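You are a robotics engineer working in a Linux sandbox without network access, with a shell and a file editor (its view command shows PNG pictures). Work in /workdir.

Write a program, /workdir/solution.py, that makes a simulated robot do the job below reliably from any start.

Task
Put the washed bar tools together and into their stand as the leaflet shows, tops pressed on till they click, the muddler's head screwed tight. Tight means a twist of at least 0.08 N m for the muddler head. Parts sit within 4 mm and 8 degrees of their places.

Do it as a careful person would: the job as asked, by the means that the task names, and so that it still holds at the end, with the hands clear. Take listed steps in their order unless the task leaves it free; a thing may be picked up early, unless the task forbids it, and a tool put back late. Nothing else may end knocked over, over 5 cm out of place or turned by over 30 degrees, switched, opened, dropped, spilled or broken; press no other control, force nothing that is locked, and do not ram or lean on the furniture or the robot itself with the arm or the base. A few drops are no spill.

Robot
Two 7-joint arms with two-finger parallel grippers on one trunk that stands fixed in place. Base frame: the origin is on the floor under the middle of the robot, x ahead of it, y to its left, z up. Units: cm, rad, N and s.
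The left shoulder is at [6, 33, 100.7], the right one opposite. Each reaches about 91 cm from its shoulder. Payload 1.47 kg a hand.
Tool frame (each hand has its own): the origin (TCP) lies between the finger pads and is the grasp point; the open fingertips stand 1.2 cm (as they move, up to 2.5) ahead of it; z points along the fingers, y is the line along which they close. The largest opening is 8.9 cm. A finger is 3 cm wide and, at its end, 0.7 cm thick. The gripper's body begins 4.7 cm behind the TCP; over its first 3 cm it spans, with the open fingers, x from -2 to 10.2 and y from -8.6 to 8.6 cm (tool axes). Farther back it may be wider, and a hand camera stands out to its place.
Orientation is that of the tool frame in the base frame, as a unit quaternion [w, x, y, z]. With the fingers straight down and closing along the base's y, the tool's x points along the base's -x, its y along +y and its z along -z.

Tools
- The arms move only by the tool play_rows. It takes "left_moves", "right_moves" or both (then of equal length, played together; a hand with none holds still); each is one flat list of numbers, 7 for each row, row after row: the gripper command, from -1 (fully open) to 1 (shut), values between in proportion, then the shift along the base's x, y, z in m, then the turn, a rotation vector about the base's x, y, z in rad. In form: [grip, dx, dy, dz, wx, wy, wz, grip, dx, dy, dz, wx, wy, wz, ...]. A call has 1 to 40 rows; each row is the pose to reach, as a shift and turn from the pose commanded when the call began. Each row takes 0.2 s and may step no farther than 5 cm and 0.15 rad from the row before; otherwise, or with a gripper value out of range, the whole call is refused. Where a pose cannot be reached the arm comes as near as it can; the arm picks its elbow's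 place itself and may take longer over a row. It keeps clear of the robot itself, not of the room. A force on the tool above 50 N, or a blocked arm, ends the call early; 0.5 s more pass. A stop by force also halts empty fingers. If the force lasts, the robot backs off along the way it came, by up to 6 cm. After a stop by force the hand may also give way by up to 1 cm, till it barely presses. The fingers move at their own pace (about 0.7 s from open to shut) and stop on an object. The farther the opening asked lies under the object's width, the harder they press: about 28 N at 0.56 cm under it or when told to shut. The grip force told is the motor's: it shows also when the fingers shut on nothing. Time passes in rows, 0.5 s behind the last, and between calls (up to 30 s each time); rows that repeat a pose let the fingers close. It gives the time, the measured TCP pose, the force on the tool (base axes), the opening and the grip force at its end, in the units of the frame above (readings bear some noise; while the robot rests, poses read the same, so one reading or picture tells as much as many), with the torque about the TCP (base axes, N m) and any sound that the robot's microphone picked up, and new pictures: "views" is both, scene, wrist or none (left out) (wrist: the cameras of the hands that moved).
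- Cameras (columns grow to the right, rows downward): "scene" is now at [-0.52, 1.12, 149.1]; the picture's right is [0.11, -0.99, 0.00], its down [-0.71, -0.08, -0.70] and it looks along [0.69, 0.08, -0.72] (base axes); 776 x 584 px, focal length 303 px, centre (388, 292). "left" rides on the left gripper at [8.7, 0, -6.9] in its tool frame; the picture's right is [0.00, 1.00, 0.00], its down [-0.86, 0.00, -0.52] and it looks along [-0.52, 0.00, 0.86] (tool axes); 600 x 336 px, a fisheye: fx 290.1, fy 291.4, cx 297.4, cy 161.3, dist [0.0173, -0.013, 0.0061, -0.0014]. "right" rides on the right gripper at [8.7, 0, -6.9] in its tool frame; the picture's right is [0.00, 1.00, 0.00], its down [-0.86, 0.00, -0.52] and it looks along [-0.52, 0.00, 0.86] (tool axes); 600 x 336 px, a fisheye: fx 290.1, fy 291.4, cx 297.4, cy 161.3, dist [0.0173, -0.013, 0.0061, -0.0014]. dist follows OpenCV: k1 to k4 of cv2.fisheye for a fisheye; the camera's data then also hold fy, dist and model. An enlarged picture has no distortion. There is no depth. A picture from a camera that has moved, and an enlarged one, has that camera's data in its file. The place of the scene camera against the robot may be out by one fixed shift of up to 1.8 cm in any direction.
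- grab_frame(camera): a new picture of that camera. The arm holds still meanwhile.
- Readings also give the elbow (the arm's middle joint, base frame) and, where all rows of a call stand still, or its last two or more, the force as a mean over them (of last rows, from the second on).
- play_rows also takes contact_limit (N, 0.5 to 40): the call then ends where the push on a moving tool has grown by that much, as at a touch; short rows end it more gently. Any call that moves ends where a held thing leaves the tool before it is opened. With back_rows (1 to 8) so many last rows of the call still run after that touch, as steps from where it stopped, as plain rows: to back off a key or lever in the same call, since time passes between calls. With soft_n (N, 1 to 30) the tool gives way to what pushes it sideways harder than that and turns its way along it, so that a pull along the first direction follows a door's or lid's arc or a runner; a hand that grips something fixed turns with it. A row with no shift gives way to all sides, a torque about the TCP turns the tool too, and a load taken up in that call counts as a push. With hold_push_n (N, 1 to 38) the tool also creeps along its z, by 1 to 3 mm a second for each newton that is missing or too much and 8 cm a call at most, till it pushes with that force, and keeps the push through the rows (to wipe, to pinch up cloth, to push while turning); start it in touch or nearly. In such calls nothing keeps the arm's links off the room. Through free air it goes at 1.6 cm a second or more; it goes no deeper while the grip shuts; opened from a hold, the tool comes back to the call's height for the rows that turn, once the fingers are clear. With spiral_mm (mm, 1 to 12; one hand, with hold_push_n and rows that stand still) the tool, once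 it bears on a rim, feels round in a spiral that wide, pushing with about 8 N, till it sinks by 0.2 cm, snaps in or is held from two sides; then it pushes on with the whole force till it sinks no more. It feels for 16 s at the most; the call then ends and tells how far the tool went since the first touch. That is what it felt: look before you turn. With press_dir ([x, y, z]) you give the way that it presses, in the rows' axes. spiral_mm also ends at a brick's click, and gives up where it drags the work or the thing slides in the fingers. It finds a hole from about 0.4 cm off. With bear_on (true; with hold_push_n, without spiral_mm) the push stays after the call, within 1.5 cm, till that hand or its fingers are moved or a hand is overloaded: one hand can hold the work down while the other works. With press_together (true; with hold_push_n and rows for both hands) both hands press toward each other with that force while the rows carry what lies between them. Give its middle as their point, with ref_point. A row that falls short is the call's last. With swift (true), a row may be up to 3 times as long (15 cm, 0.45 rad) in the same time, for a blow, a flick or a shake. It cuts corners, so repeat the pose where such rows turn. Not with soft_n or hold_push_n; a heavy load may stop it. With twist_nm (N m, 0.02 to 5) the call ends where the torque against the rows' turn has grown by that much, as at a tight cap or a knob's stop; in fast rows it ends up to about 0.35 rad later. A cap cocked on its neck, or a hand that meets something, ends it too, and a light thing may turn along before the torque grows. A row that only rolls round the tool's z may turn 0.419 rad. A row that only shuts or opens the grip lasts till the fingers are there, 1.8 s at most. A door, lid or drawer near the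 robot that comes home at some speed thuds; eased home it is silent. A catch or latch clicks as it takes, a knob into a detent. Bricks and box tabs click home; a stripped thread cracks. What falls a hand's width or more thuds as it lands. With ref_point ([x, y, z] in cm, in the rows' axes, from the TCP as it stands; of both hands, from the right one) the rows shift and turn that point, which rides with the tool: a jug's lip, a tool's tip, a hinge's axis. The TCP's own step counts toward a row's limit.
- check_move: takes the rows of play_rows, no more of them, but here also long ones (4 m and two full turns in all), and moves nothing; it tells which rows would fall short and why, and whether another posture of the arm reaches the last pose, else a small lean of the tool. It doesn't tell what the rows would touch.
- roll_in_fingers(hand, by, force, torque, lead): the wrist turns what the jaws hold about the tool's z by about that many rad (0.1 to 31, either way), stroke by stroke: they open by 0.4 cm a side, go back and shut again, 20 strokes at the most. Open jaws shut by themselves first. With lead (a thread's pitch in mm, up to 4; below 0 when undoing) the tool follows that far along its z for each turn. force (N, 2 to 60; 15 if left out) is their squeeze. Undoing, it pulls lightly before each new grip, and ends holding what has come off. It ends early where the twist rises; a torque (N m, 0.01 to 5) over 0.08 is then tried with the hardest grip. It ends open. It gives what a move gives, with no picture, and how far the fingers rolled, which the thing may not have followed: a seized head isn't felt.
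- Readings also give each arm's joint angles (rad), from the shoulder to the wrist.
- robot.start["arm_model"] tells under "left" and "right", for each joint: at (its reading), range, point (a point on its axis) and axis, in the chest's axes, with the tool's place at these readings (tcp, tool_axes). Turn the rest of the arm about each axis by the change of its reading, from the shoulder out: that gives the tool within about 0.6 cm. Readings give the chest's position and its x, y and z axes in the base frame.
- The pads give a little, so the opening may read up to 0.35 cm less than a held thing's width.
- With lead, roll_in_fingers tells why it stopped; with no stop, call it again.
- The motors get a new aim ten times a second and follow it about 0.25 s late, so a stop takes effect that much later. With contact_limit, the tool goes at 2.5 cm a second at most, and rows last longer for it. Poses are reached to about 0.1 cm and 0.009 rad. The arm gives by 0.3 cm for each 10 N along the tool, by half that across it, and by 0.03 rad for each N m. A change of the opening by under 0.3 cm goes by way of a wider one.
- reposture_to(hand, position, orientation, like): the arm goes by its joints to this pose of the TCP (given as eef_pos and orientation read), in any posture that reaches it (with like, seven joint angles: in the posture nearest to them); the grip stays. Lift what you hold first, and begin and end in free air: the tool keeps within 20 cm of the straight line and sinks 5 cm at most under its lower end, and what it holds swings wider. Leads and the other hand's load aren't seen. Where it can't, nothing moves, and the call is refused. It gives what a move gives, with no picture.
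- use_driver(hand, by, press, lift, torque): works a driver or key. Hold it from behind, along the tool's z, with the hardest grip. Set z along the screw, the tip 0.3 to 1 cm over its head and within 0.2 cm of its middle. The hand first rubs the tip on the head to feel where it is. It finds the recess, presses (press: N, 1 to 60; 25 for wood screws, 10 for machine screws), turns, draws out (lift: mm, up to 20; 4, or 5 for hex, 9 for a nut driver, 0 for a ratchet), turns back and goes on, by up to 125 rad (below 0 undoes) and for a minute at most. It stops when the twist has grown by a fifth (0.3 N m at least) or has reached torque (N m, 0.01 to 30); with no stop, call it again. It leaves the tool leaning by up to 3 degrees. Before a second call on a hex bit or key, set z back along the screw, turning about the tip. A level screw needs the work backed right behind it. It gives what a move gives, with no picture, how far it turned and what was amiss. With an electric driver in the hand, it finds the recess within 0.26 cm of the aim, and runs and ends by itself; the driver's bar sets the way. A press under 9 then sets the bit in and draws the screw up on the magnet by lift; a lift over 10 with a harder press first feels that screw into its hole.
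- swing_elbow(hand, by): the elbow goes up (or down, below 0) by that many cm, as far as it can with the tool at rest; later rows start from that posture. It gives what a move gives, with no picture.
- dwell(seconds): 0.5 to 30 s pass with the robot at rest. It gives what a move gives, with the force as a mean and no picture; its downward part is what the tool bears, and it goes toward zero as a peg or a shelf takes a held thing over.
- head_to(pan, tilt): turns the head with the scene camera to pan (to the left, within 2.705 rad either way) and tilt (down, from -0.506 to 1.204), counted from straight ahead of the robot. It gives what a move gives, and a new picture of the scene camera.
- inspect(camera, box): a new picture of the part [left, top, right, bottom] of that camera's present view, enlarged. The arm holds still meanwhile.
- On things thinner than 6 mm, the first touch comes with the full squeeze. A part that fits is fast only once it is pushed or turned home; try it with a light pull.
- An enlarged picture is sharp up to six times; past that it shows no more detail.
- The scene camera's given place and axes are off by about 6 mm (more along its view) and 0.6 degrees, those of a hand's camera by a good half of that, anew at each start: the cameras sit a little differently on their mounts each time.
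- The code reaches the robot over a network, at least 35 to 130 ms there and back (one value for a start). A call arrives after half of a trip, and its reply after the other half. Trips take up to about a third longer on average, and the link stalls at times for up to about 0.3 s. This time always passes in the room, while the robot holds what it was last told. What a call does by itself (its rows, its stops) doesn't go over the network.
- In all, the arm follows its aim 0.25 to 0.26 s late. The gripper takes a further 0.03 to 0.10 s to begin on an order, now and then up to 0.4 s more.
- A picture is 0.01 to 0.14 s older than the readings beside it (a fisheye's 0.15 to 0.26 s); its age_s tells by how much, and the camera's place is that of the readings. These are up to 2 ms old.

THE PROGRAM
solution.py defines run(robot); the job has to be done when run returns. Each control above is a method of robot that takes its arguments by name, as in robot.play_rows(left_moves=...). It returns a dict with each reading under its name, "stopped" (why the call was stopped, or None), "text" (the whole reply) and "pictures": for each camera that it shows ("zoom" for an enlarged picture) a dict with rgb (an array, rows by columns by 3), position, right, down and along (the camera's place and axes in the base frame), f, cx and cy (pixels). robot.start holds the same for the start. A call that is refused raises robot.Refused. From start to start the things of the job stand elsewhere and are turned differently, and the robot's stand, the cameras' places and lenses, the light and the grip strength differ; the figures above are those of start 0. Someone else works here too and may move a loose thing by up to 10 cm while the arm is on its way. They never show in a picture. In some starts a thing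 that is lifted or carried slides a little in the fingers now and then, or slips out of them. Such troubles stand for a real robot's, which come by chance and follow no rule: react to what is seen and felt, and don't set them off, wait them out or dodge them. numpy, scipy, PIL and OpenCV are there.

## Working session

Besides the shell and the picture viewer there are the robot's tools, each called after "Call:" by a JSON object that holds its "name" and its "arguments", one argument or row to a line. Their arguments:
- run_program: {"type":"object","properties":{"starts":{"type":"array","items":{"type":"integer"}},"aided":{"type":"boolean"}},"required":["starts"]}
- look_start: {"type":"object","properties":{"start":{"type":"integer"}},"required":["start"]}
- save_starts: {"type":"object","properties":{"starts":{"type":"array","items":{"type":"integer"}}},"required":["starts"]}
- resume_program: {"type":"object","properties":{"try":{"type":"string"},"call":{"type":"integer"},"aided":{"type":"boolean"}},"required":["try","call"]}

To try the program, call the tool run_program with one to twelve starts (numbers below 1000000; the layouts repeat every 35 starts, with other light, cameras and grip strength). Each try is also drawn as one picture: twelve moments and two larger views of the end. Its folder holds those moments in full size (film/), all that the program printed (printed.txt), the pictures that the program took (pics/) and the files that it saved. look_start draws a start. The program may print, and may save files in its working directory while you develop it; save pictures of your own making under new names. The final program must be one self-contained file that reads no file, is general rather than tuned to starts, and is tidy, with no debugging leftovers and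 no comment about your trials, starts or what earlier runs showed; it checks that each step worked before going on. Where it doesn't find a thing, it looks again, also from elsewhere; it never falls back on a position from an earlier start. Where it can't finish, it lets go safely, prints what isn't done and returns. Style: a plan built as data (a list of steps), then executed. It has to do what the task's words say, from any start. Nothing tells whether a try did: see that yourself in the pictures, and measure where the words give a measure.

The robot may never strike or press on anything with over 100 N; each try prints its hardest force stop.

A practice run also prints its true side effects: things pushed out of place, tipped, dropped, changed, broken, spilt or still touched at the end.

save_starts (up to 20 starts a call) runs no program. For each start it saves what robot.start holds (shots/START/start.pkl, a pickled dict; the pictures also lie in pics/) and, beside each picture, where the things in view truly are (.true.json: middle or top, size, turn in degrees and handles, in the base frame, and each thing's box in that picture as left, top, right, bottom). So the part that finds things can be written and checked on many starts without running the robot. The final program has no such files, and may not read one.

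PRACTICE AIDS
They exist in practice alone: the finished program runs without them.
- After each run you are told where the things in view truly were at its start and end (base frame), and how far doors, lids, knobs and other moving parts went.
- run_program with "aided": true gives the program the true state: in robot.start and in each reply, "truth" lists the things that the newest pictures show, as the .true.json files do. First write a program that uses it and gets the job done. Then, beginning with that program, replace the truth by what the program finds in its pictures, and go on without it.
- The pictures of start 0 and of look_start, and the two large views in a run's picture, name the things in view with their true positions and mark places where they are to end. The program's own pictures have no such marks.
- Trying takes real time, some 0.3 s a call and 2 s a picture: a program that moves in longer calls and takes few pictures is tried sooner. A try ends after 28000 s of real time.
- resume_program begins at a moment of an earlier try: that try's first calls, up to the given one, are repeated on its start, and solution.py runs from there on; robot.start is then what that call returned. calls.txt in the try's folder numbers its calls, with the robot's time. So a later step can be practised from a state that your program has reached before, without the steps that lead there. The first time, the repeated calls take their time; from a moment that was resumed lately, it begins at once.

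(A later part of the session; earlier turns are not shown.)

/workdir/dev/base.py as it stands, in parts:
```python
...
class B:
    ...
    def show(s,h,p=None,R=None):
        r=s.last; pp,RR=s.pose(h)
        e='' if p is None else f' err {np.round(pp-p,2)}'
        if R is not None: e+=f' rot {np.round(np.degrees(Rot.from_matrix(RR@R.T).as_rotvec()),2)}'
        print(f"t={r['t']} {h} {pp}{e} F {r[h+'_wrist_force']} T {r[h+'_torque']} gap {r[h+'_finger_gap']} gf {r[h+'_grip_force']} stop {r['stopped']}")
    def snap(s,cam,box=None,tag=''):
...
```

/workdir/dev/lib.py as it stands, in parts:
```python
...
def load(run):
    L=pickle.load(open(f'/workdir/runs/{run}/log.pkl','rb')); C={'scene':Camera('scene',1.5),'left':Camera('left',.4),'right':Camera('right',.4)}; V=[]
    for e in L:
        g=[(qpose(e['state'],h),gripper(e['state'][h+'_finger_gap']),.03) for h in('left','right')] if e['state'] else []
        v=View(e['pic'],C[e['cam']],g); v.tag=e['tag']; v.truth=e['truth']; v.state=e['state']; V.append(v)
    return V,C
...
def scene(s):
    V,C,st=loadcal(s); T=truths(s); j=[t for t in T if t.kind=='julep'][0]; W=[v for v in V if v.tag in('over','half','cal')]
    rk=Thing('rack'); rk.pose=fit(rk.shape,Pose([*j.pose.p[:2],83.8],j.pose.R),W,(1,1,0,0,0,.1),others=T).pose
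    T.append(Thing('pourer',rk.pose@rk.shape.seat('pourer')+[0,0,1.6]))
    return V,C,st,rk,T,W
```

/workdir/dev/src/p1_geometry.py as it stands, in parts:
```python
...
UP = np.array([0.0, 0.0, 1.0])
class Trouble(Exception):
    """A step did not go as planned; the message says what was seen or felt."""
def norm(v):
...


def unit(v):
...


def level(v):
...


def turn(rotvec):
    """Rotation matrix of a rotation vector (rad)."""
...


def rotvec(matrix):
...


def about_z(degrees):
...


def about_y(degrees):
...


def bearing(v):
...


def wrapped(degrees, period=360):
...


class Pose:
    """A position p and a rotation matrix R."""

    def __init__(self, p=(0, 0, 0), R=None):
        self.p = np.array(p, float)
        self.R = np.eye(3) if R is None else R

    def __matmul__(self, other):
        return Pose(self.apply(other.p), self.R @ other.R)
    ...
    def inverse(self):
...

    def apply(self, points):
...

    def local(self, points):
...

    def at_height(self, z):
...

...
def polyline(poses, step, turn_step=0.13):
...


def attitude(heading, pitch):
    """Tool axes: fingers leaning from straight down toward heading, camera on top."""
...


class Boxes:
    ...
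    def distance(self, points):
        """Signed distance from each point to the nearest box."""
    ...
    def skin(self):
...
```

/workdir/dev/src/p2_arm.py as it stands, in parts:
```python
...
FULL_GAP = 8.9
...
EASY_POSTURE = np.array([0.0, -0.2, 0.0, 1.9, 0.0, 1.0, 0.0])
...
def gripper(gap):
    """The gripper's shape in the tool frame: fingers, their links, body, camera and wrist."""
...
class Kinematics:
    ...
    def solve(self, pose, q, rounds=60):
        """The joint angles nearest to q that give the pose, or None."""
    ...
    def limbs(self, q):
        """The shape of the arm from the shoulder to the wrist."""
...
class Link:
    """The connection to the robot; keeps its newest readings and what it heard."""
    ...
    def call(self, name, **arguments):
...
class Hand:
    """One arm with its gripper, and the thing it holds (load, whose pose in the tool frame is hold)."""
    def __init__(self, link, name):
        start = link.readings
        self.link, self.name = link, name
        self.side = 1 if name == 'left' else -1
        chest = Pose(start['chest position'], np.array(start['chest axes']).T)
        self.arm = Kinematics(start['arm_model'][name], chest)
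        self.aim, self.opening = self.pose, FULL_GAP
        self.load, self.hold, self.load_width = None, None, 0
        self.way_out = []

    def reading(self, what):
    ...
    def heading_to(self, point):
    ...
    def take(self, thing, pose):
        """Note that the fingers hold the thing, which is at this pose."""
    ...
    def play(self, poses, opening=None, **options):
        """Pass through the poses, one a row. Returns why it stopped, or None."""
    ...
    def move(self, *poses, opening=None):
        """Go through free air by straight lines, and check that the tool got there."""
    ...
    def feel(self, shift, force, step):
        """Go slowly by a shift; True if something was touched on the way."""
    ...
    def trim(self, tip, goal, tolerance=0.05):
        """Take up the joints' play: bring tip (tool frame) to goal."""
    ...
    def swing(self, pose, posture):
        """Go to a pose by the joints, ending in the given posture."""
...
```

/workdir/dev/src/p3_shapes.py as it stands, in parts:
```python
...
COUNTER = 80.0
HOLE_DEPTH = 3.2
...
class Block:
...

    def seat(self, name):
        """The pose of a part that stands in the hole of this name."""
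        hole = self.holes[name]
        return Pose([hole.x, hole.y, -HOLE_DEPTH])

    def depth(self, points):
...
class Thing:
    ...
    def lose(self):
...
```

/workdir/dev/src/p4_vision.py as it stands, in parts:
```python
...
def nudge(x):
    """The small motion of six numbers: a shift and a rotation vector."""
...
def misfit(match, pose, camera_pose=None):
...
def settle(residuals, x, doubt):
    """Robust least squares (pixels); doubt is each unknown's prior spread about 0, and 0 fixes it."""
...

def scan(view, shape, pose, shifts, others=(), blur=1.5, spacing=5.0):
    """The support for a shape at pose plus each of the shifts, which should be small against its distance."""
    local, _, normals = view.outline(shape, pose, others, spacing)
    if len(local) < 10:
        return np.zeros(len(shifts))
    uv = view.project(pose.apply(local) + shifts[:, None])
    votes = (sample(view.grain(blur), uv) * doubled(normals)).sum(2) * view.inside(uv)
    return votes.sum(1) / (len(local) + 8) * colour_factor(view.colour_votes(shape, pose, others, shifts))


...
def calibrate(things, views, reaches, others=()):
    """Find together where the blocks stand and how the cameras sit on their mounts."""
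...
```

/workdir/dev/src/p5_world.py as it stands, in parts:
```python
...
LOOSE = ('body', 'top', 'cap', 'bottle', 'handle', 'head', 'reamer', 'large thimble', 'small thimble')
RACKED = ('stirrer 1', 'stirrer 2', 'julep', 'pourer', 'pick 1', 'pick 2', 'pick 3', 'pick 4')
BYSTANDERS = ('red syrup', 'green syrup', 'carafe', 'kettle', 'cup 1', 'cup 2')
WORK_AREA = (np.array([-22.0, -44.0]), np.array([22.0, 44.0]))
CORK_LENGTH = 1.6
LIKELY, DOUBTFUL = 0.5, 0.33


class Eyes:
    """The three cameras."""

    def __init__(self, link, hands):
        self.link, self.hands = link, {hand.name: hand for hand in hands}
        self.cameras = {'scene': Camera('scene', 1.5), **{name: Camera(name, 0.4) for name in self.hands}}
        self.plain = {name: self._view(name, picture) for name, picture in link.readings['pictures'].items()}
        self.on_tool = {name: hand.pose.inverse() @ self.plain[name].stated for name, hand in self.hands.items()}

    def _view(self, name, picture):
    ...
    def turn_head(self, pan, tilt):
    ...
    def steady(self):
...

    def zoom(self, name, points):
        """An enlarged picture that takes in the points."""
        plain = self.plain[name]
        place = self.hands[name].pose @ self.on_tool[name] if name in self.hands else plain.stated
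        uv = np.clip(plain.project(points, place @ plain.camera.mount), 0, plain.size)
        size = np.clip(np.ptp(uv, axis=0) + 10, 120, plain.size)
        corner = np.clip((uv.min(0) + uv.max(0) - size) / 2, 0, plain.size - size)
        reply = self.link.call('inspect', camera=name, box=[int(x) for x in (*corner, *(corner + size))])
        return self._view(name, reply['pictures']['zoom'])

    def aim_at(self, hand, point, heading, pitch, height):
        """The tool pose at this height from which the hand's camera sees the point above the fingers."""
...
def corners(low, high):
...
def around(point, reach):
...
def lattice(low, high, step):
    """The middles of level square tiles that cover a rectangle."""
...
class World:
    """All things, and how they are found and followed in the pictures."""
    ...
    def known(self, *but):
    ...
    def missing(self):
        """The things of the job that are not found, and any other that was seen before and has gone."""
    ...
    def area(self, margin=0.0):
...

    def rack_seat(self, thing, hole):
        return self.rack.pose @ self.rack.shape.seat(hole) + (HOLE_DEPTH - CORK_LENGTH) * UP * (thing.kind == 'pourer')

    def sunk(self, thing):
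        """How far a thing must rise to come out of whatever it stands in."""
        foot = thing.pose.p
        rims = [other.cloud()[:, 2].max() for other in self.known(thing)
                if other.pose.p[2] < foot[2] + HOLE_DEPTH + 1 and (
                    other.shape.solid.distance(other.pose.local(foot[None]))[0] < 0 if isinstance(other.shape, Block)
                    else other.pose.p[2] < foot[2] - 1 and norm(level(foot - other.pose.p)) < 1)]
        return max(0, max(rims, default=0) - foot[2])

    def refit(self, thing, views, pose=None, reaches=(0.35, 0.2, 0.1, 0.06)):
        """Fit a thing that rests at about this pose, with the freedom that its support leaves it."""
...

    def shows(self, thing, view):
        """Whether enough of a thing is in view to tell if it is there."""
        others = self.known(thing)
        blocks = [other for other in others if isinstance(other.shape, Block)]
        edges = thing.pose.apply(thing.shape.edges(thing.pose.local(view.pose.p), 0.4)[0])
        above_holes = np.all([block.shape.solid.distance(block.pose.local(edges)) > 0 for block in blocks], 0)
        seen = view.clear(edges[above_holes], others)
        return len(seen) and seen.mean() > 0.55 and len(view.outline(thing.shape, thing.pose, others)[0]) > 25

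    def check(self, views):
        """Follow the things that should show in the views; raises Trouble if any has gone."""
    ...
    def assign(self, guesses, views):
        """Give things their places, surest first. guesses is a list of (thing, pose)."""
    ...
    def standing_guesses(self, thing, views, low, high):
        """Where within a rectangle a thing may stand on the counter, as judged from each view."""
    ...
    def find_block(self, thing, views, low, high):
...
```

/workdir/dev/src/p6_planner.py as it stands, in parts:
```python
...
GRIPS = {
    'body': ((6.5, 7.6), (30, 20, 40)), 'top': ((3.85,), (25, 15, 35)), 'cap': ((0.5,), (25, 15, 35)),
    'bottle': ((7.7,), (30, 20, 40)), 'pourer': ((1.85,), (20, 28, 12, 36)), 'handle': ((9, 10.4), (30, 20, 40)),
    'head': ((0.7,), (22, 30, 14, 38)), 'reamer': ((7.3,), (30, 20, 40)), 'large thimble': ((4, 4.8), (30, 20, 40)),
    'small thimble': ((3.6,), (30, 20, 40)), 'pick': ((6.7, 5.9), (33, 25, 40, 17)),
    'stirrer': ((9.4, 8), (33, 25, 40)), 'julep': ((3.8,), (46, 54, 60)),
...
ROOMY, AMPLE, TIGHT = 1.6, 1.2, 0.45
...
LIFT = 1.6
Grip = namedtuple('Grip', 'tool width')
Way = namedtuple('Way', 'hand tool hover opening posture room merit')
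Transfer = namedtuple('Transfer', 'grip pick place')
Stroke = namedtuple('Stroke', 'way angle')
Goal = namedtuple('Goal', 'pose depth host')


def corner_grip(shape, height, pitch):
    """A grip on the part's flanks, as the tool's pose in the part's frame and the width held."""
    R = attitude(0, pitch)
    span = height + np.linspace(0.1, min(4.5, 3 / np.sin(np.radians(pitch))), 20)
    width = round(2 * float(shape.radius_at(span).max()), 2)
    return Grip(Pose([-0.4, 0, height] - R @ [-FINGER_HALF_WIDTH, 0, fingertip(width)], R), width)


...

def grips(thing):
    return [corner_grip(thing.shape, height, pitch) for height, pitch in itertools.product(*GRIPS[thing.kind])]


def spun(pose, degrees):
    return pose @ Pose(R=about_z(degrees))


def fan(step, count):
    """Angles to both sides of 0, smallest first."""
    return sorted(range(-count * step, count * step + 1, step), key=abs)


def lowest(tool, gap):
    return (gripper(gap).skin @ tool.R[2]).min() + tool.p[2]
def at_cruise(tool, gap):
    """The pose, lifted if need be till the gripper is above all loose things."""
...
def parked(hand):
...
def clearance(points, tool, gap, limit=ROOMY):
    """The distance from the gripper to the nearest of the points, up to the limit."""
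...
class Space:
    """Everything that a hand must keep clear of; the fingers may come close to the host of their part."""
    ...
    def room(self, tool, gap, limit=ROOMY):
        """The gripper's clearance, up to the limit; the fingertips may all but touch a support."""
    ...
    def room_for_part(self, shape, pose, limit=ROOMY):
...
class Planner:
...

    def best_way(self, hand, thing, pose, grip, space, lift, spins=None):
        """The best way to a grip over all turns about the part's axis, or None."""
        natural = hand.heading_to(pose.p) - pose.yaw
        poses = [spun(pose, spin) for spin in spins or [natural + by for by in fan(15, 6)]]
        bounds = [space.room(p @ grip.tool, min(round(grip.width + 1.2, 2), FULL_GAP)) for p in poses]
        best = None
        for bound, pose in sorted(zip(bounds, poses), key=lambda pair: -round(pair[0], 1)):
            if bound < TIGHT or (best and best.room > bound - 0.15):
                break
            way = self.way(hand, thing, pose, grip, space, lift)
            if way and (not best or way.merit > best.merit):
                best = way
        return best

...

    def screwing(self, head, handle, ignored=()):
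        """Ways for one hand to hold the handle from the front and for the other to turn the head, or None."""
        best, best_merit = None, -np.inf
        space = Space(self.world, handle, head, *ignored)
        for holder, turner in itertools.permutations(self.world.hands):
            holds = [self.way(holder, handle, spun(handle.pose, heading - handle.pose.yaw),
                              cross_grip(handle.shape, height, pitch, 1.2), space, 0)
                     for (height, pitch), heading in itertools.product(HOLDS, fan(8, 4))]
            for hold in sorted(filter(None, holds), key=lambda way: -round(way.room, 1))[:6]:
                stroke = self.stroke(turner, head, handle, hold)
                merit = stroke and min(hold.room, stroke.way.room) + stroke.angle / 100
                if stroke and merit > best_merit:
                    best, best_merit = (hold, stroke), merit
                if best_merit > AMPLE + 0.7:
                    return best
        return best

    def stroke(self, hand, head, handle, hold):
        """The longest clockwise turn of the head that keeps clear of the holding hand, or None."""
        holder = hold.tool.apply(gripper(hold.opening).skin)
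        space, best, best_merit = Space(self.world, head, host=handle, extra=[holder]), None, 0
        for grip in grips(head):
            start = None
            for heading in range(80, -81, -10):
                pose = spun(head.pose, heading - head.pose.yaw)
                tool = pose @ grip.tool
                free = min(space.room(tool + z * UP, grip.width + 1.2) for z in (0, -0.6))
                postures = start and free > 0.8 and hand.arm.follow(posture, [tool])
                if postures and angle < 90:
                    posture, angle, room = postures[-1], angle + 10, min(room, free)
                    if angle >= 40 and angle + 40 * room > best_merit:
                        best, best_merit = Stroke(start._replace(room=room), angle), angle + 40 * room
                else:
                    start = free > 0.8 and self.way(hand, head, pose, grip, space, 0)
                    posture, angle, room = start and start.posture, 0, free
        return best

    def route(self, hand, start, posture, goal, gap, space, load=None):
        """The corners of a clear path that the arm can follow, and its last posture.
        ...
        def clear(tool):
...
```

```bash
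cd /workdir/dev; df -h /workdir | tail -1; python3 - <<'E'
f='src/p6_planner.py'; s=open(f).read()
s=s.replace("""Goal = namedtuple('Goal', 'pose depth host')
""","""

class Goal(namedtuple('Goal', 'base point depth')):
    \"\"\"Where a part's foot is to rest: a point of its base (None for the counter), that deep under the rim.\"\"\"

    @property
    def pose(self):
        if not self.base:
            return Pose(self.point)
        return Pose(self.base.pose.apply(self.point), about_z(self.base.pose.yaw))

    @property
    def host(self):
        return self.base if self.base and isinstance(self.base.shape, Turned) else None
""")
s=s.replace("""def grips(thing):
    return [corner_grip(thing.shape, height, pitch) for height, pitch in itertools.product(*GRIPS[thing.kind])]
""","""def grips(thing):
    \"\"\"The grips on a thing, best first; for one with a blade, also from several sides.\"\"\"
    plain = [corner_grip(thing.shape, height, pitch) for height, pitch in itertools.product(*GRIPS[thing.kind])]
    return [Grip(Pose(R=about_z(side)) @ grip.tool, grip.width)
            for grip in plain for side in (fan(6, 11) if thing.shape.blade else [0])]
""")
a=s.index("    def best_way("); b=s.index("    def screwing(")
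s=s[:a]+'''    def best_way(self, hand, thing, pose, grip, space, lift, heading=None):
        """The best way to a grip, or None; a round part may be taken from any side."""
        poses = [pose]
        if not thing.shape.blade:
            wanted = about_z(hand.heading_to(pose.p) if heading is None else heading) @ [1, 0, -1.0 * (pose.tilt > 30) * 9]
            natural = bearing(wanted @ pose.R) - bearing(grip.tool.axis)
            poses = [spun(pose, natural + by) for by in fan(15, 6)]
        bounds = [space.room(p @ grip.tool, min(round(grip.width + 1.2, 2), FULL_GAP)) for p in poses]
        best = None
        for bound, pose in sorted(zip(bounds, poses), key=lambda pair: -round(pair[0], 1)):
            if bound < TIGHT or (best and best.room > bound - 0.15):
                break
            way = self.way(hand, thing, pose, grip, space, lift)
            if way and (not best or way.merit > best.merit):
                best = way
        return best

    def transfer(self, thing, goal, ignored=()):
        """The best hand, grip and ways to take a thing and bring it to the goal, or None."""
        space, whole = Space(self.world, thing, *ignored, host=goal.host), Space(self.world, thing, *ignored)
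        lift, drop = self.world.sunk(thing) + LIFT, goal.depth + LIFT
        best, best_merit = None, -np.inf
        hands, choice = sorted(self.world.hands, key=lambda h: -h.side * (thing.pose.p[1] + goal.pose.p[1])), grips(thing)
        for (h, hand), (g, grip) in itertools.product(enumerate(hands), enumerate(choice)):
            place = self.best_way(hand, thing, goal.pose, grip, space, drop)
            pick = place and self.best_way(hand, thing, thing.pose, grip, whole, lift)
            if not pick:
                continue
            merit = min(pick.merit, place.merit) + 0.2 * (pick.merit + place.merit) - 0.2 * g / len(choice) - 0.05 * h
            if merit > best_merit and self.route(hand, pick.tool + lift * UP, pick.posture, place.tool + drop * UP,
                                                 grip.width, whole, (thing.shape, grip.tool.inverse()))[0]:
                best, best_merit = Transfer(grip, pick, place), merit
                if min(pick.room, place.room) >= AMPLE:
                    break
        return best

    def delivery(self, hand, goal, heading):
        """The way to the goal for a load as it really sits in the fingers, and the path to above it."""
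        thing, grip, drop = hand.load, Grip(hand.hold.inverse(), hand.gap), goal.depth + LIFT
        space, whole = Space(self.world, thing, host=goal.host), Space(self.world, thing)
        for by in (0, -30, 30):
            way = self.best_way(hand, thing, goal.pose, grip, space, drop, heading + by)
            path = way and self.route(hand, hand.aim, hand.joints, way.tool + drop * UP, grip.width, whole,
                                      (thing.shape, hand.hold))[0]
            if path:
                return way, path
        raise Trouble(f'there is no clear way on with the {thing.name}')

    def way_home(self, hand, start, posture, gap, extra=()):
        """A path for the empty hand up and back to where it can swing freely, and its posture there."""
        space = Space(self.world, extra=extra)
        for end in (parked(hand), Pose([self.world.stand.pose.p[0] - 14, hand.side * 28, 118], start.R)):
            path, last = self.route(hand, start, posture, end, gap, space)
            if path:
                return path, last
        return None, None

'''+s[b:]
s=s.replace("[1, 0, -1.0 * (pose.tilt > 30) * 9]","[1, 0, -3]")
open(f,'w').write(s)

f='src/p4_vision.py'; s=open(f).read()
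s=s.replace('''def scan(view''','''def register(view, block, others):
    """Turn a view by a hair so that the block shows where it is known to be."""
    x, doubt = np.zeros(6), np.array([0, 0, 0, 0.004, 0.004, 0])
    for reach in (0.2, 0.1):
        match, uncorrected = view.match(block.shape, block.pose, reach, others), view.stated @ view.camera.mount
        x = settle(lambda v: misfit(match, block.pose, uncorrected @ nudge(v)), x, doubt)
        view.correction = nudge(x)


def scan(view''')
open(f,'w').write(s)

f='src/p5_world.py'; s=open(f).read()
s=s.replace('''    def shows(self''','''    def follow_block(self, block, view):
        """Refit a block in a close view; what stands in it goes along."""
        held = [hand.load for hand in self.hands]
        riders = [thing for thing in self.known(block, *held) if thing.pose.p[2] > COUNTER + 0.3
                  and block.shape.solid.distance(block.pose.local(thing.pose.at_height(COUNTER + 1).p[None]))[0] < 0]
        found = fit(block.shape, block.pose, [view], (0.2, 0.2, 0, 0, 0, 0.01), (0.3, 0.15, 0.06), self.known(block))
        if found.score > LIKELY:
            change = found.pose @ block.pose.inverse()
            for thing in (block, *riders):
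                thing.pose = change @ thing.pose

    def refit_load(self, hand, views):
        """Find how the load sits in the fingers, where it may have slid or swung."""
        thing, tool = hand.load, hand.pose
        pose = tool @ hand.hold
        pinch = pose.apply(pose.local(tool.apply([0, 0, 1.5]))[2] * UP)
        across = unit(np.cross(tool.R[:, 1], pose.axis))
        frame = Pose(pinch, np.column_stack([across, np.cross(pose.axis, across), pose.axis]))
        doubt = (0.5, 0.1, 0.5, 0.03, 0.2, 0.4 if thing.shape.blade else 0)

        def attempt(slide, swing):
            start = frame @ Pose(slide * UP, about_y(swing)) @ frame.inverse() @ pose
            return fit(thing.shape, start, views, doubt, (0.3, 0.15, 0.08, 0.05), self.known(thing), frame)

        best = attempt(0, 0)
        for enough, slides, swings in ((0.7, (0, -0.4), (0, -5, 5)), (LIKELY, (0.4, 0, -0.5, -1), fan(6, 4))):
            if best.score < enough:
                best = max([best, *(attempt(*start) for start in itertools.product(slides, swings))],
                           key=lambda f: f.score)
        if best.score < DOUBTFUL:
            raise Trouble(f'the {thing.name} does not show in the fingers')
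        hand.hold, thing.pose = tool.inverse() @ best.pose, best.pose

    def shows(self''')
open(f,'w').write(s)

f='src/p1_geometry.py'; s=open(f).read()
s=s.replace('''class Pose:''','''def fan(step, count):
    """Angles to both sides of 0, smallest first."""
    return sorted(range(-count * step, count * step + 1, step), key=abs)


class Pose:''')
open(f,'w').write(s)
f='src/p6_planner.py'; s=open(f).read()
s=s.replace('''def fan(step, count):
    """Angles to both sides of 0, smallest first."""
    return sorted(range(-count * step, count * step + 1, step), key=abs)


''','')
open(f,'w').write(s)
E
cat > src/p7_job.py <<'E'


# --------------------------------------------------------------------------
# Looking around
# --------------------------------------------------------------------------

class Lookout:
    """Finds the things, and finds them again when they have moved."""

    def __init__(self, eyes, world):
        self.eyes, self.world = eyes, world

    def from_head(self):
        """Enlarged views of the two halves of the work area."""
        stand = self.world.stand.pose.p
        return [self.eyes.zoom('scene', stand + corners([-22, low, -4], [20, low + 50, 8])) for low in (-4, -46)]

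    def from_above(self, hand, points):
        """Views straight down on each of the points."""
        views = []
        for point in points:
            R = attitude(hand.heading_to(point), 30)
            hand.move(Pose(point - R @ self.eyes.on_tool[hand.name].p, R).at_height(104))
            self.eyes.steady()
            views.append(self.eyes.whole(hand.name))
        return views

    def sweep(self, hand):
        """Views of the hand's half of the work area."""
        tour = ((-11, 29), (7, 29), (7, 9), (-11, 9))
        return self.from_above(hand, [self.world.stand.pose.p + [x, hand.side * y, 0] for x, y in tour])

    def around_stand(self, hand):
        """Enlarged views of the stand from three sides."""
        views, stand = [], self.world.stand
        for aside, pitch in ((-35, 35), (0, 48), (35, 35)):
            hand.move(self.eyes.aim_at(hand, stand.middle + 2 * UP, hand.heading_to(stand.middle) + aside, pitch, 102))
            self.eyes.steady()
            views.append(self.eyes.part(hand.name, (150, 0, 450, 280)))
        return views

    def survey(self):
        """Find the stand, set the cameras right by it, and find everything else."""
        world, stand = self.world, self.world.stand
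        for pan, tilt in ((0, 0.75), (0.3, 0.6), (-0.3, 0.9)):
            wide = self.eyes.turn_head(pan, tilt)
            world.find_block(stand, [wide], np.array([45, -25]), np.array([90, 25]))
            if stand.pose:
                break
        else:
            raise Trouble('the stand is not in sight')
        halves, above, close = self.from_head(), [], []
        for hand in world.hands:
            above += self.sweep(hand)
            close += self.around_stand(hand)
            hand.move(hand.aim.at_height(110))
            hand.swing(parked(hand), EASY_POSTURE)
        calibrate([stand], close + halves, (2, 0.6, 0.25, 0.12, 0.06, 0.06))
        for name in BYSTANDERS:
            low, high = (stand.pose.p[:2] + corner for corner in BYSTANDERS[name])
            world.assign(world.standing_guesses(world[name], [wide], low, high), [wide, *halves])
        self.identify(halves + above)

    def identify(self, views):
        """Find the missing things in the views."""
        world = self.world
        head = [view for view in views if view.camera.name == 'scene']
        for block in (world.stand, world.rack):
            if not block.pose:
                world.find_block(block, head, *world.area())
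                block.pose = block.pose and world.refit(block, views).pose
        if not (world.stand.pose and world.rack.pose):
            return
        world.assign([(thing, goal.pose) for thing in world.missing() for goal in world.homes(thing)], views)
        for group in (head, [view for view in views if view not in head]):
            world.assign([guess for thing in world.missing() if thing.name not in RACKED
                          for guess in world.standing_guesses(thing, group, *world.area())], views)

    def keep_track(self):
        """With both hands parked, check the whole scene, and search for what has gone."""
        halves = self.from_head()
        try:
            self.world.check(halves)
        except Trouble as trouble:
            print(trouble)
        if self.world.missing():
            self.identify(halves)
        for hand in self.world.hands:
            if self.world.missing():
                above = self.sweep(hand)
                hand.move(hand.aim.at_height(110))
                hand.swing(parked(hand), EASY_POSTURE)
                self.identify(halves + above)

    def close_up(self, hand, points):
        """Enlarged views of the points from the hand and the head, made to agree on the nearer block."""
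        world = self.world
        self.eyes.steady()
        views = [self.eyes.zoom(name, points) for name in (hand.name, 'scene')]
        block = min((world.stand, world.rack), key=lambda b: b.shape.solid.distance(b.pose.local(points)).min())
        if block.shape.solid.distance(block.pose.local(points)).min() < 1:
            world.follow_block(block, views[0])
            register(views[1], block, world.known(block))
        return views

    def confirm(self, hand, thing):
        """Look closely at a thing that rests under the hand, and note just where it is."""
        views = self.close_up(hand, np.vstack([thing.cloud(), around(thing.pose.p, 3)]))
        found = self.world.refit(thing, views)
        if found.score < DOUBTFUL:
            thing.lose()
            raise Trouble(f'the {thing.name} is not where it was')
        thing.pose = found.pose


# --------------------------------------------------------------------------
# Handling the parts
# --------------------------------------------------------------------------

# Where to try a part's foot, from where the pictures put it.
TAPS = ((0, 0), (0, 0), (0.1, 0), (-0.1, 0), (0, 0.1), (0, -0.1), (0.15, 0.15), (-0.15, -0.15), (0.15, -0.15),
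        (-0.15, 0.15))
PRESS_FORCES = (14, 20, 26)
THREAD_PITCH = 0.15
SNUG_TORQUE, TIGHT_TORQUE = 0.15, 0.17


class Job:
    def __init__(self, robot):
        self.link = Link(robot)
        self.hands = [Hand(self.link, name) for name in ('left', 'right')]
        self.world = World(self.hands)
        self.eyes = Eyes(self.link, self.hands)
        self.lookout, self.planner = Lookout(self.eyes, self.world), Planner(self.world)
        self.fastened = set()

    def begin(self):
        for hand in self.hands:
            hand.swing(parked(hand), EASY_POSTURE)
        self.lookout.survey()

    def other_arm(self, hand):
        other = self.hands[hand is self.hands[0]]
        return [other.pose.apply(gripper(other.gap).skin), other.arm.limbs(other.joints).skin]

    def reach(self, way, thing):
        """Bring the open hand from its parking place round a thing; returns how the grip had to shift."""
        hand, planned = way.hand, thing.pose
        path, posture = self.planner.way_home(hand, way.hover, hand.arm.solve(way.hover, way.posture), way.opening,
                                              self.other_arm(hand))
        if not path:
            raise Trouble(f'there is no clear way to the {thing.name}')
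        hand.swing(path[-1], posture)
        hand.away = True
        hand.move(*path[-2::-1], opening=way.opening)
        self.eyes.steady()
        self.world.check([self.eyes.whole(hand.name)])
        hand.move(way.hover)
        self.lookout.confirm(hand, thing)
        pinch = planned.local(way.tool.apply([0, 0, 1.5]))[2] * UP
        shift = thing.pose.apply(pinch) - planned.apply(pinch)
        if norm(shift) > max(0.3, way.room - 0.3):
            raise Trouble(f'the {thing.name} has moved')
        hand.move(way.hover + shift)
        hand.way_out = way.hover + shift
        if hand.feel(way.tool.p - way.hover.p, 4, 0.5):
            raise Trouble(f'the fingers met something on their way to the {thing.name}')
        hand.trim(np.zeros(3), way.tool.p + shift, 0.08)
        return shift

    def close_on(self, hand, thing, width):
        hand.grip(0)
        if not width - 0.45 < hand.gap < width + 0.3 or hand.gap < 0.12:
            raise Trouble(f'the fingers closed to {hand.gap} cm on the {thing.name}, which is {width} cm wide')

    def withdraw(self, hand):
        """Open the hand and draw it back from the part it was at."""
        if hand.way_out:
            hand.load = None
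            hand.grip(hand.free_opening)
            way_out, hand.way_out = hand.way_out, None
            hand.move(way_out)

    def park(self, hand):
        self.withdraw(hand)
        if hand.away:
            path, _ = self.planner.way_home(hand, hand.aim, hand.joints, hand.gap, self.other_arm(hand))
            hand.move(*path or [at_cruise(hand.aim, hand.gap) + 10 * UP])
            hand.swing(parked(hand), EASY_POSTURE)
            hand.away = False

    def fetch(self, thing, transfer):
        hand, lift = transfer.pick.hand, self.world.sunk(thing) + LIFT
        hand.free_opening = transfer.pick.opening
        self.reach(transfer.pick, thing)
        self.close_on(hand, thing, transfer.grip.width)
        off_middle = hand.pose.local(thing.pose.apply(thing.pose.local(hand.pose.apply([0, 0, 1.5]))[2] * UP))[1]
        hand.take(thing, thing.pose + -off_middle * hand.pose.R[:, 1])
        if hand.feel(lift * UP, 10, 0.4):
            raise Trouble(f'the {thing.name} does not come free')
        hand.way_out = None

    def line_up(self, hand, goal, height, aside=(0, 0)):
        """Hold the load upright with its foot this high over the rim; returns how far it had to be moved."""
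        part, place = hand.pose @ hand.hold, goal.pose
        R = turn(np.cross(part.axis, UP))
        if hand.load.shape.blade:
            R = about_z(wrapped(place.yaw - Pose(R=R @ part.R).yaw, 180)) @ R
        foot = place.p + [*aside, goal.depth + height]
        hand.move(hand.aim.turned(R, part.p) + (foot - part.p))
        hand.trim(hand.hold.p, foot)
        return max(norm(level(foot - part.p)), norm(rotvec(R)) * 5)

    def sight(self, hand, goal):
        """Look at the load and at where it is to go."""
        thing = hand.load
        views = self.lookout.close_up(hand, np.vstack([thing.cloud(), around(goal.pose.p + goal.depth * UP, 3),
                                                       *([around(goal.host.pose.p + 3 * UP, 3)] if goal.host else [])]))
        self.world.refit_load(hand, views)
        if goal.host:
            found = self.world.refit(goal.host, views, reaches=(0.15, 0.08, 0.05))
            if found.score > LIKELY:
                goal.host.pose = found.pose

    def short_of(self, hand, goal):
        return (hand.pose @ hand.hold).p[2] - goal.pose.p[2]

    def lower(self, hand, goal):
        """Let the load down till it meets something; True if it has passed the rim by then."""
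        hand.feel(-(self.short_of(hand, goal) + 0.6) * UP, 3, 0.15)
        return self.short_of(hand, goal) < max(goal.depth - 0.45, 0.35)

    def press(self, hand, goal):
        """Press the load down till it clicks; True if it did."""
        for force in PRESS_FORCES:
            if 'snap' not in self.link.sounds:
                hand.play([hand.aim] * 10, hold_push_n=force, press_dir=[0, 0, -1])
        hand.move(hand.aim + 0.03 * max(0, hand.reading('wrist_force')[2] - 2) * UP)
        return 'snap' in self.link.sounds and 'pop' not in self.link.sounds

    def deliver(self, hand, goal, heading, clicks=False):
        """Carry the load to its goal, seat it and let go of it."""
        thing = hand.load
        for aside in TAPS:
            for _ in range(3):
                way, path = self.planner.delivery(hand, goal, heading)
                if norm(way.tool.p + (goal.depth + LIFT) * UP - hand.aim.p) > 2:
                    hand.move(*path)
                self.line_up(hand, goal, 1.0)
                self.sight(hand, goal)
                if self.line_up(hand, goal, 1.0) < 0.25:
                    break
            heading = bearing(way.tool.axis)
            self.line_up(hand, goal, 0.3, aside)
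            self.link.sounds.clear()
            if self.lower(hand, goal):
                if clicks:
                    seated = self.press(hand, goal)
                else:
                    if self.short_of(hand, goal) > 0.25:
                        hand.feel(-(self.short_of(hand, goal) + 0.3) * UP, 7, 0.15)
                    seated = self.short_of(hand, goal) < 0.6
                if seated:
                    break
            hand.feel((goal.depth + LIFT - self.short_of(hand, goal)) * UP, 12, 0.3)
        else:
            raise Trouble(f'the {thing.name} does not go in')
        thing.pose = thing.pose.at_height(goal.pose.p[2])
        hand.free_opening, hand.way_out = way.opening, hand.aim + (way.hover.p - way.tool.p)
        self.withdraw(hand)
        self.lookout.confirm(hand, thing)

    def make_room(self, plan, *busy):
        """Make a plan with plan(ignored things); where loose parts are in its way, move them aside first."""
        found = plan(())
        if found:
            return found
        waiting = [thing for thing in self.world.known(*busy) if thing.name in LOOSE and thing.pose.p[2] < COUNTER + 0.3]
        ways = [way for way in plan(waiting) or () if isinstance(way, Way)]
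        sweep = [(tool, way.opening) for way in ways
                 for tool in [way.tool, *polyline([way.tool, way.hover, at_cruise(way.hover, way.opening)], 1.5)]]
        for thing in waiting:
            if any(clearance(thing.cloud(), tool, gap) < AMPLE for tool, gap in sweep):
                self.set_aside(thing, sweep)
        found = plan(())
        if not found:
            raise Trouble(f'no grip on the {busy[0].name} keeps clear of the other things')
        return found

    def set_aside(self, thing, sweep):
        for spot in self.planner.free_spots(thing, sweep):
            goal = Goal(None, spot, 0)
            transfer = self.planner.transfer(thing, goal)
            if transfer:
                self.fetch(thing, transfer)
                self.deliver(transfer.pick.hand, goal, bearing(transfer.place.tool.axis))
                self.park(transfer.pick.hand)
                return

    def put(self, thing, clicks=False):
        goal = self.world.goal(thing)
        transfer = self.make_room(lambda ignored: self.planner.transfer(thing, goal, ignored), thing)
        self.fetch(thing, transfer)
        self.deliver(transfer.pick.hand, goal, bearing(transfer.place.tool.axis), clicks)

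    def press_on(self, thing):
        self.put(thing, clicks=True)
        self.fastened.add(thing)

    def screw(self, head):
        """Hold the handle with one hand, and turn its head with the other till it is tight."""
        handle = self.world.goal(head).host
        hold, way = self.make_room(lambda ignored: self.planner.screwing(head, handle, ignored), head, handle)
        holder, turner = hold.hand, way.hand
        holder.free_opening, turner.free_opening = hold.opening, way.opening
        self.reach(hold, handle)
        self.close_on(holder, handle, 2 * handle.shape.radius)
        start = way.tool + self.reach(way, head)
        turned = 0
        while turned < 1800:
            self.close_on(turner, head, 2 * head.shape.radius)
            arc = [start.turned(about_z(-angle), head.pose.p) + -angle / 360 * 1.5 * THREAD_PITCH * UP
                   for angle in np.linspace(0, way.arc, int(way.arc / 7) + 2)[1:]]
            if turner.play(arc, twist_nm=SNUG_TORQUE):
                for _ in range(5):
                    if abs(turner.reading('torque')[2]) >= TIGHT_TORQUE:
                        self.fastened.add(head)
                        head.pose = head.pose + -0.4 * UP
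                        self.park(turner)
                        return
                    turner.play([turner.aim.turned(about_z(-angle), head.pose.p) for angle in (1.5, 3)])
            turned += way.arc
            turner.grip(2 * head.shape.radius + 0.9)
            turner.play([*(pose for pose in arc[::-1] if wrapped(pose.yaw - turner.aim.yaw) > 0), start])
        raise Trouble('the head does not get tight')

    def tidy_up(self):
        """Put back whatever is still held, and park the hands."""
        for hand in sorted(self.hands, key=lambda hand: -hand.pose.p[2]):
            if hand.load and not hand.way_out:
                self.deliver(hand, hand.origin, bearing(hand.pose.axis))
            self.park(hand)
E
cat > src/p8_plan.py <<'E'


# --------------------------------------------------------------------------
# The plan
# --------------------------------------------------------------------------

Step = namedtuple('Step', 'action part')
PLAN = [
    Step(Job.put, 'body'),
    Step(Job.press_on, 'top'),
    Step(Job.press_on, 'cap'),
    Step(Job.put, 'stirrer 2'),
    Step(Job.put, 'julep'),
    Step(Job.put, 'stirrer 1'),
    Step(Job.put, 'reamer'),
    Step(Job.put, 'handle'),
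    Step(Job.put, 'bottle'),
    Step(Job.press_on, 'pourer'),
    Step(Job.put, 'head'),
    Step(Job.screw, 'head'),
    Step(Job.put, 'large thimble'),
    Step(Job.put, 'small thimble'),
    Step(Job.put, 'pick 1'),
    Step(Job.put, 'pick 2'),
    Step(Job.put, 'pick 3'),
    Step(Job.put, 'pick 4'),
]
ATTEMPTS = 4


def is_done(job, step):
    thing = job.world[step.part]
    return job.world.in_place(thing) and (step.action is Job.put or thing in job.fastened)


def attempt(job, step):
    thing = job.world[step.part]
    try:
        if not thing.pose:
            raise Trouble(f'the {thing.name} is not in sight')
        step.action(job, thing)
    except Trouble as trouble:
        print(f'{step.part}: {trouble}')
    job.tidy_up()
    job.lookout.keep_track()


def run(robot):
    job = Job(robot)
    try:
        job.begin()
        for step in PLAN:
            for _ in range(ATTEMPTS):
                if not is_done(job, step):
                    attempt(job, step)
    except Trouble as trouble:
        print(f'stopped: {trouble}')
    undone = [f'{step.action.__name__} {step.part}' for step in PLAN if not is_done(job, step)]
    print('not done: ' + ', '.join(undone) if undone else 'all done')
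E
python3 - <<'E'
f='/workdir/dev/src/p5_world.py'; s=open(f).read()
s=s.replace("""BYSTANDERS = ('red syrup', 'green syrup', 'carafe', 'kettle', 'cup 1', 'cup 2')
""","""# Other things that may stand near, with the corners of the part of the counter to search, from the stand.
LEFT, BACK, RIGHT = ((-22, 20), (20, 55)), ((10, -30), (36, 35)), ((-22, -68), (22, -38))
BYSTANDERS = {'red syrup': LEFT, 'green syrup': LEFT, 'carafe': BACK, 'kettle': BACK, 'cup 1': RIGHT, 'cup 2': RIGHT}
# Parts that go on other parts: the host, the height of the part's foot on it, and how deep the two overlap.
MOUNTS = {'top': ('body', 8.9, 0.9), 'cap': ('top', 3.7, 1.45), 'pourer': ('bottle', 8.0, 1.6),
          'head': ('handle', 12.9, 0.9)}
""")
s=s.replace("CORK_LENGTH = 1.6\n","")
s=s.replace('''class Eyes:''','''class Goal(namedtuple('Goal', 'base point depth')):
    """Where a part's foot is to rest: a point of its base (None for the counter), that deep under the rim."""

    @property
    def pose(self):
        if not self.base:
            return Pose(self.point)
        return Pose(self.base.pose.apply(self.point), about_z(self.base.pose.yaw))

    @property
    def host(self):
        return self.base if self.base and isinstance(self.base.shape, Turned) else None


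class Eyes:''')
s=s.replace('''    def zoom(self, name, points):''','''    def part(self, name, frame):
        reply = self.link.call('inspect', camera=name, box=[int(x) for x in frame])
        return self._view(name, reply['pictures']['zoom'])

    def zoom(self, name, points):''')
s=s.replace('''        reply = self.link.call('inspect', camera=name, box=[int(x) for x in (*corner, *(corner + size))])
        return self._view(name, reply['pictures']['zoom'])
''','''        return self.part(name, (*corner, *(corner + size)))
''')
a=s.index("    def rack_seat("); b=s.index("    def sunk(")
s=s[:a]+'''    def goal(self, thing):
        """Where a part is to end."""
        if thing.name in MOUNTS:
            host, height, depth = MOUNTS[thing.name]
            return Goal(self[host], height * UP, depth)
        return Goal(self.stand, self.stand.shape.seat(thing.name, HOLE_DEPTH), HOLE_DEPTH)

    def rack_seat(self, thing):
        depth = MOUNTS[thing.name][2] if thing.name in MOUNTS else HOLE_DEPTH
        return Goal(self.rack, self.rack.shape.seat(thing.name, depth), depth)

    def homes(self, thing):
        """The seats in which a part may be found."""
        goals = [self.goal(thing)] if thing.name in LOOSE + RACKED else []
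        goals += [self.rack_seat(thing)] if thing.name in RACKED else []
        return [goal for goal in goals if goal.base.pose]

    def in_place(self, thing):
        goal = self.goal(thing)
        if not (thing.pose and goal.base.pose) or (goal.host and not self.in_place(goal.host)):
            return False
        off = thing.pose.p - goal.pose.p
        return (norm(level(off)) < 0.35 and -0.7 < off[2] < 0.35 and thing.pose.tilt < 7
                and (not thing.shape.blade or abs(wrapped(thing.pose.yaw - goal.pose.yaw, 180)) < 7))

'''+s[b:]
open(f,'w').write(s)

f='/workdir/dev/src/p6_planner.py'; s=open(f).read()
a=s.index("\n\nclass Goal("); b=s.index("\n\ndef corner_grip")
s=s[:a]+s[b:]
s=s.replace("Way = namedtuple('Way', 'hand tool hover opening posture room merit')","Way = namedtuple('Way', 'hand tool hover opening posture room merit arc', defaults=[0])")
s=s.replace("Stroke = namedtuple('Stroke', 'way angle')\n","")
s=s.replace("min(hold.room, stroke.way.room) + stroke.angle / 100","min(hold.room, stroke.room) + stroke.arc / 100")
s=s.replace("Stroke(start._replace(room=room), angle)","start._replace(room=room, arc=angle)")
s=s.replace('''    def way_home(''','''    def free_spots(self, thing, sweep):
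        """Places on the counter for a thing, well clear of all else and of the gripper's sweep, nearest first."""
        space, (low, high) = Space(self.world, thing), self.world.area(-4)
        for xy in sorted(lattice(low, high, 2), key=lambda xy: norm(xy - thing.pose.p[:2])):
            pose = Pose([*xy, COUNTER])
            cloud = pose.apply(thing.shape.skin[::2])
            if (space.room_for_part(thing.shape, pose, 4) >= 4
                    and all(block.shape.solid.distance(block.pose.local(cloud)).min() > 2.5 for block in space.blocks)
                    and all(clearance(cloud, tool, gap, 2.5) >= 2.5 for tool, gap in sweep)):
                yield pose.p

    def way_home(''')
open(f,'w').write(s)

f='/workdir/dev/src/p3_shapes.py'; s=open(f).read()
s=s.replace('''    def seat(self, name):
        """The pose of a part that stands in the hole of this name."""
        hole = self.holes[name]
        return Pose([hole.x, hole.y, -HOLE_DEPTH])
''','''    def seat(self, name, depth):
        """The point that lies this deep in the hole of this name."""
        hole = self.holes[name]
        return np.array([hole.x, hole.y, -depth])
''')
open(f,'w').write(s)

f='/workdir/dev/src/p2_arm.py'; s=open(f).read()
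s=s.replace("        self.way_out = []\n","        self.away, self.way_out, self.free_opening, self.origin = False, None, FULL_GAP, None\n")
open(f,'w').write(s)
f='/workdir/dev/src/p7_job.py'; s=open(f).read()
s=s.replace("""        hand.free_opening = transfer.pick.opening
""","""        hand.free_opening = transfer.pick.opening
        hand.origin = next((home for home in self.world.homes(thing) if norm(home.pose.p - thing.pose.p) < 0.6),
                           Goal(None, thing.pose.at_height(COUNTER).p, 0))
""")
open(f,'w').write(s)
E
sed -i "s/rk.shape.seat('pourer')+\[0,0,1.6\]/Pose(rk.shape.seat('pourer',1.6))/" lib.py
cat > hook.py <<'E'


# ---- development hook: logging only ----
import pickle as _pk, time as _tm, traceback as _tb, builtins as _bi
_S = dict(job=None, log=[], t0=_tm.time(), out=open('trace.txt', 'w'))
def _say(*a):
    job = _S['job']
    _bi.print('#%d t%.0f' % (len(_S['log']), job.link.readings.get('t', 0) if job else 0), *a, file=_S['out'], flush=True)
def print(*a):
    _say('PRINT', *a); _bi.print('#%d' % len(_S['log']), *a)
def _P(p): return None if p is None else (p.p.copy(), p.R.copy())
def _f(p): return 'None' if p is None else '[%.2f %.2f %.2f] tilt %.1f yaw %.0f' % (*p.p, p.tilt, p.yaw)
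def _snap():
    j = _S['job']
    return dict(things={n: _P(t.pose) for n, t in j.world.things.items()}, mounts={n: _P(c.mount) for n, c in j.eyes.cameras.items()},
                hands={h.name: (h.load and h.load.name, _P(h.hold), _P(h.aim)) for h in j.hands}, fast=[t.name for t in j.fastened])
_call = Link.call
def _call2(self, name, **k):
    snap = _snap()
    try: r = _call(self, name, **k)
    except Trouble as e:
        _say('REFUSED', name, e); raise
    rec = {a: b for a, b in r.items() if a != 'pictures'}
    rec['pictures'] = {c: {a: b for a, b in p.items() if a != 'rgb'} for c, p in (r.get('pictures') or {}).items()}
    _S['log'].append(dict(name=name, args=k, reply=rec, snap=snap))
    heard = [l for l in r['text'].splitlines() if l.startswith('heard')]
    if heard or r.get('stopped') or 'hold_push_n' in k or 'twist_nm' in k:
        h = 'left' if 'left_moves' in k or k.get('hand') == 'left' else 'right'
        _say('  ', name, h, {a: b for a, b in k.items() if 'moves' not in a and a != 'press_dir'}, heard, (r.get('stopped') or '')[:90], r.get(h + '_eef_pos'), 'F', r.get(h + '_wrist_force'), 'T', r.get(h + '_torque'), 'g', r.get(h + '_finger_gap'))
    return r
Link.call = _call2
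def _wrap(cls, name, show):
    old = getattr(cls, name)
    def new(*a, **k):
        t = _tm.time(); r = old(*a, **k)
        try:
            s = show(r, *a, **k)
            if s: _say(name, s, '(%.0fs)' % (_tm.time() - t))
        except Exception: _say(_tb.format_exc())
        return r
    setattr(cls, name, new)
def _truth(thing):
    if not thing.pose: return ''
    T = [t for e in _S['log'][-2:] for t in e['reply'].get('truth') or []]
    T = [t for t in T if thing.kind.split()[-1] in t['name']]
    t = min(T, key=lambda t: norm(np.array(t['centre']) - thing.middle), default=None)
    return '' if not t else 'TRUE d%s yaw %s %s' % (np.round(thing.middle - t['centre'], 2), t['yaw'] + 90, {a: b for a, b in t.items() if 'tilt' in a or 'lean' in a})
def _way(w): return '%s p%.0f h%.0f r%.1f o%.1f' % (w.hand.name, 180 - w.tool.tilt, bearing(w.tool.axis), w.room, w.opening)
_fit = fit
def fit(*a, **k):
    r = _fit(*a, **k); _S['best'] = max(_S.get('best', -1), r.score); _S['n'] = _S.get('n', 0) + 1; _S['last'] = r.score; return r
_rl = World.refit_load
def _rl2(self, hand, views):
    old = hand.pose @ hand.hold; _S['best'] = -1; _S['n'] = 0
    try: _rl(self, hand, views)
    finally:
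        new = hand.pose @ hand.hold
        _say('in hand', hand.load.name, _f(new), 'moved', np.round(new.p - old.p, 2), 'score %.2f n%d' % (_S['best'], _S['n']), _truth(hand.load))
World.refit_load = _rl2
_wrap(Planner, 'transfer', lambda r, s, thing, *a: thing.name + ' ' + (_way(r.pick) + ' -> ' + _way(r.place) if r else 'NONE'))
_wrap(Planner, 'screwing', lambda r, *a: ' | '.join(_way(w) + ' arc %d' % w.arc for w in r) if r else 'NONE')
_wrap(Lookout, 'confirm', lambda r, s, hand, thing: '%s %s score %.2f %s stand %s' % (thing.name, _f(thing.pose), _S['last'], _truth(thing), np.round(s.world.stand.pose.p[:2], 2)))
_wrap(Lookout, 'identify', lambda r, s, views: 'missing %s' % [n for n, t in s.world.things.items() if not t.pose])
_wrap(Lookout, 'survey', lambda r, s: '\n' + '\n'.join('      %s %s' % (n, _f(t.pose)) for n, t in s.world.things.items()))
_wrap(Job, 'lower', lambda r, s, hand, goal: '%s %s short %.2f off %s' % (hand.load.name, r, s.short_of(hand, goal), np.round(((hand.pose @ hand.hold).p - goal.pose.p)[:2], 2)))
_wrap(Job, 'close_on', lambda r, s, hand, thing, width: '%s gap %.2f of %.2f F%s' % (thing.name, hand.gap, width, hand.reading('wrist_force')))
_init = Job.__init__
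def _init2(self, robot):
    _init(self, robot); _S['job'] = self
Job.__init__ = _init2
def _dump(robot):
    st = {a: b for a, b in robot.start.items() if a != 'pictures'}
    st['pictures'] = {c: {a: b for a, b in p.items() if a != 'rgb'} for c, p in robot.start['pictures'].items()}
    _pk.dump(dict(start=st, log=_S['log'], end=_snap()), open('log.pkl', 'wb'))
_run = run
def run(robot):
    try: _run(robot)
    except Exception:
        _say(_tb.format_exc()); _bi.print(_tb.format_exc()[-400:])
    finally:
        _dump(robot); _say('real time %.0f s' % (_tm.time() - _S['t0']))
E
cat > build.sh <<'E'
#!/bin/bash
# build.sh [final | extra files...]
cd /workdir/dev
if [ "$1" = final ]; then cat src/p*.py > ../solution.py; else cat src/p*.py hook.py "$@" > ../solution.py; fi
d=bak/$(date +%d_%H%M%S); mkdir -p $d; cp -r src hook.py $d/
python3 -m py_compile ../solution.py && wc -l ../solution.py; rm -rf ../__pycache__
E
chmod +x build.sh; echo 'del PLAN[3:]' > /tmp/x.py; ./build.sh /tmp/x.py; python3 -m pyflakes ../solution.py 2>&1 | head
```

```text
/dev/vda        252G  1.9G   80G   3% /
1900 ../solution.py
python3.13: No module named pyflakes
```

```bash
cd /workdir/dev; cat > var.py <<'E'


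import os
def _variant():
    for i in range(99):
        try: os.makedirs(f'/tmp/var/{i}'); return i
        except FileExistsError: pass
_GROUPS = [('body','top','cap'), ('stirrer 2','julep','stirrer 1'), ('reamer','handle','head'), ('bottle','pourer'), ('large thimble','pick 1','pick 2')]
_run3 = run
def run(robot):
    g = _GROUPS[_variant() % len(_GROUPS)]; PLAN[:] = [s for s in PLAN if s.part in g]; print(g); _run3(robot)
E
rm -rf /tmp/var; ./build.sh var.py
```

```text
1910 ../solution.py
```

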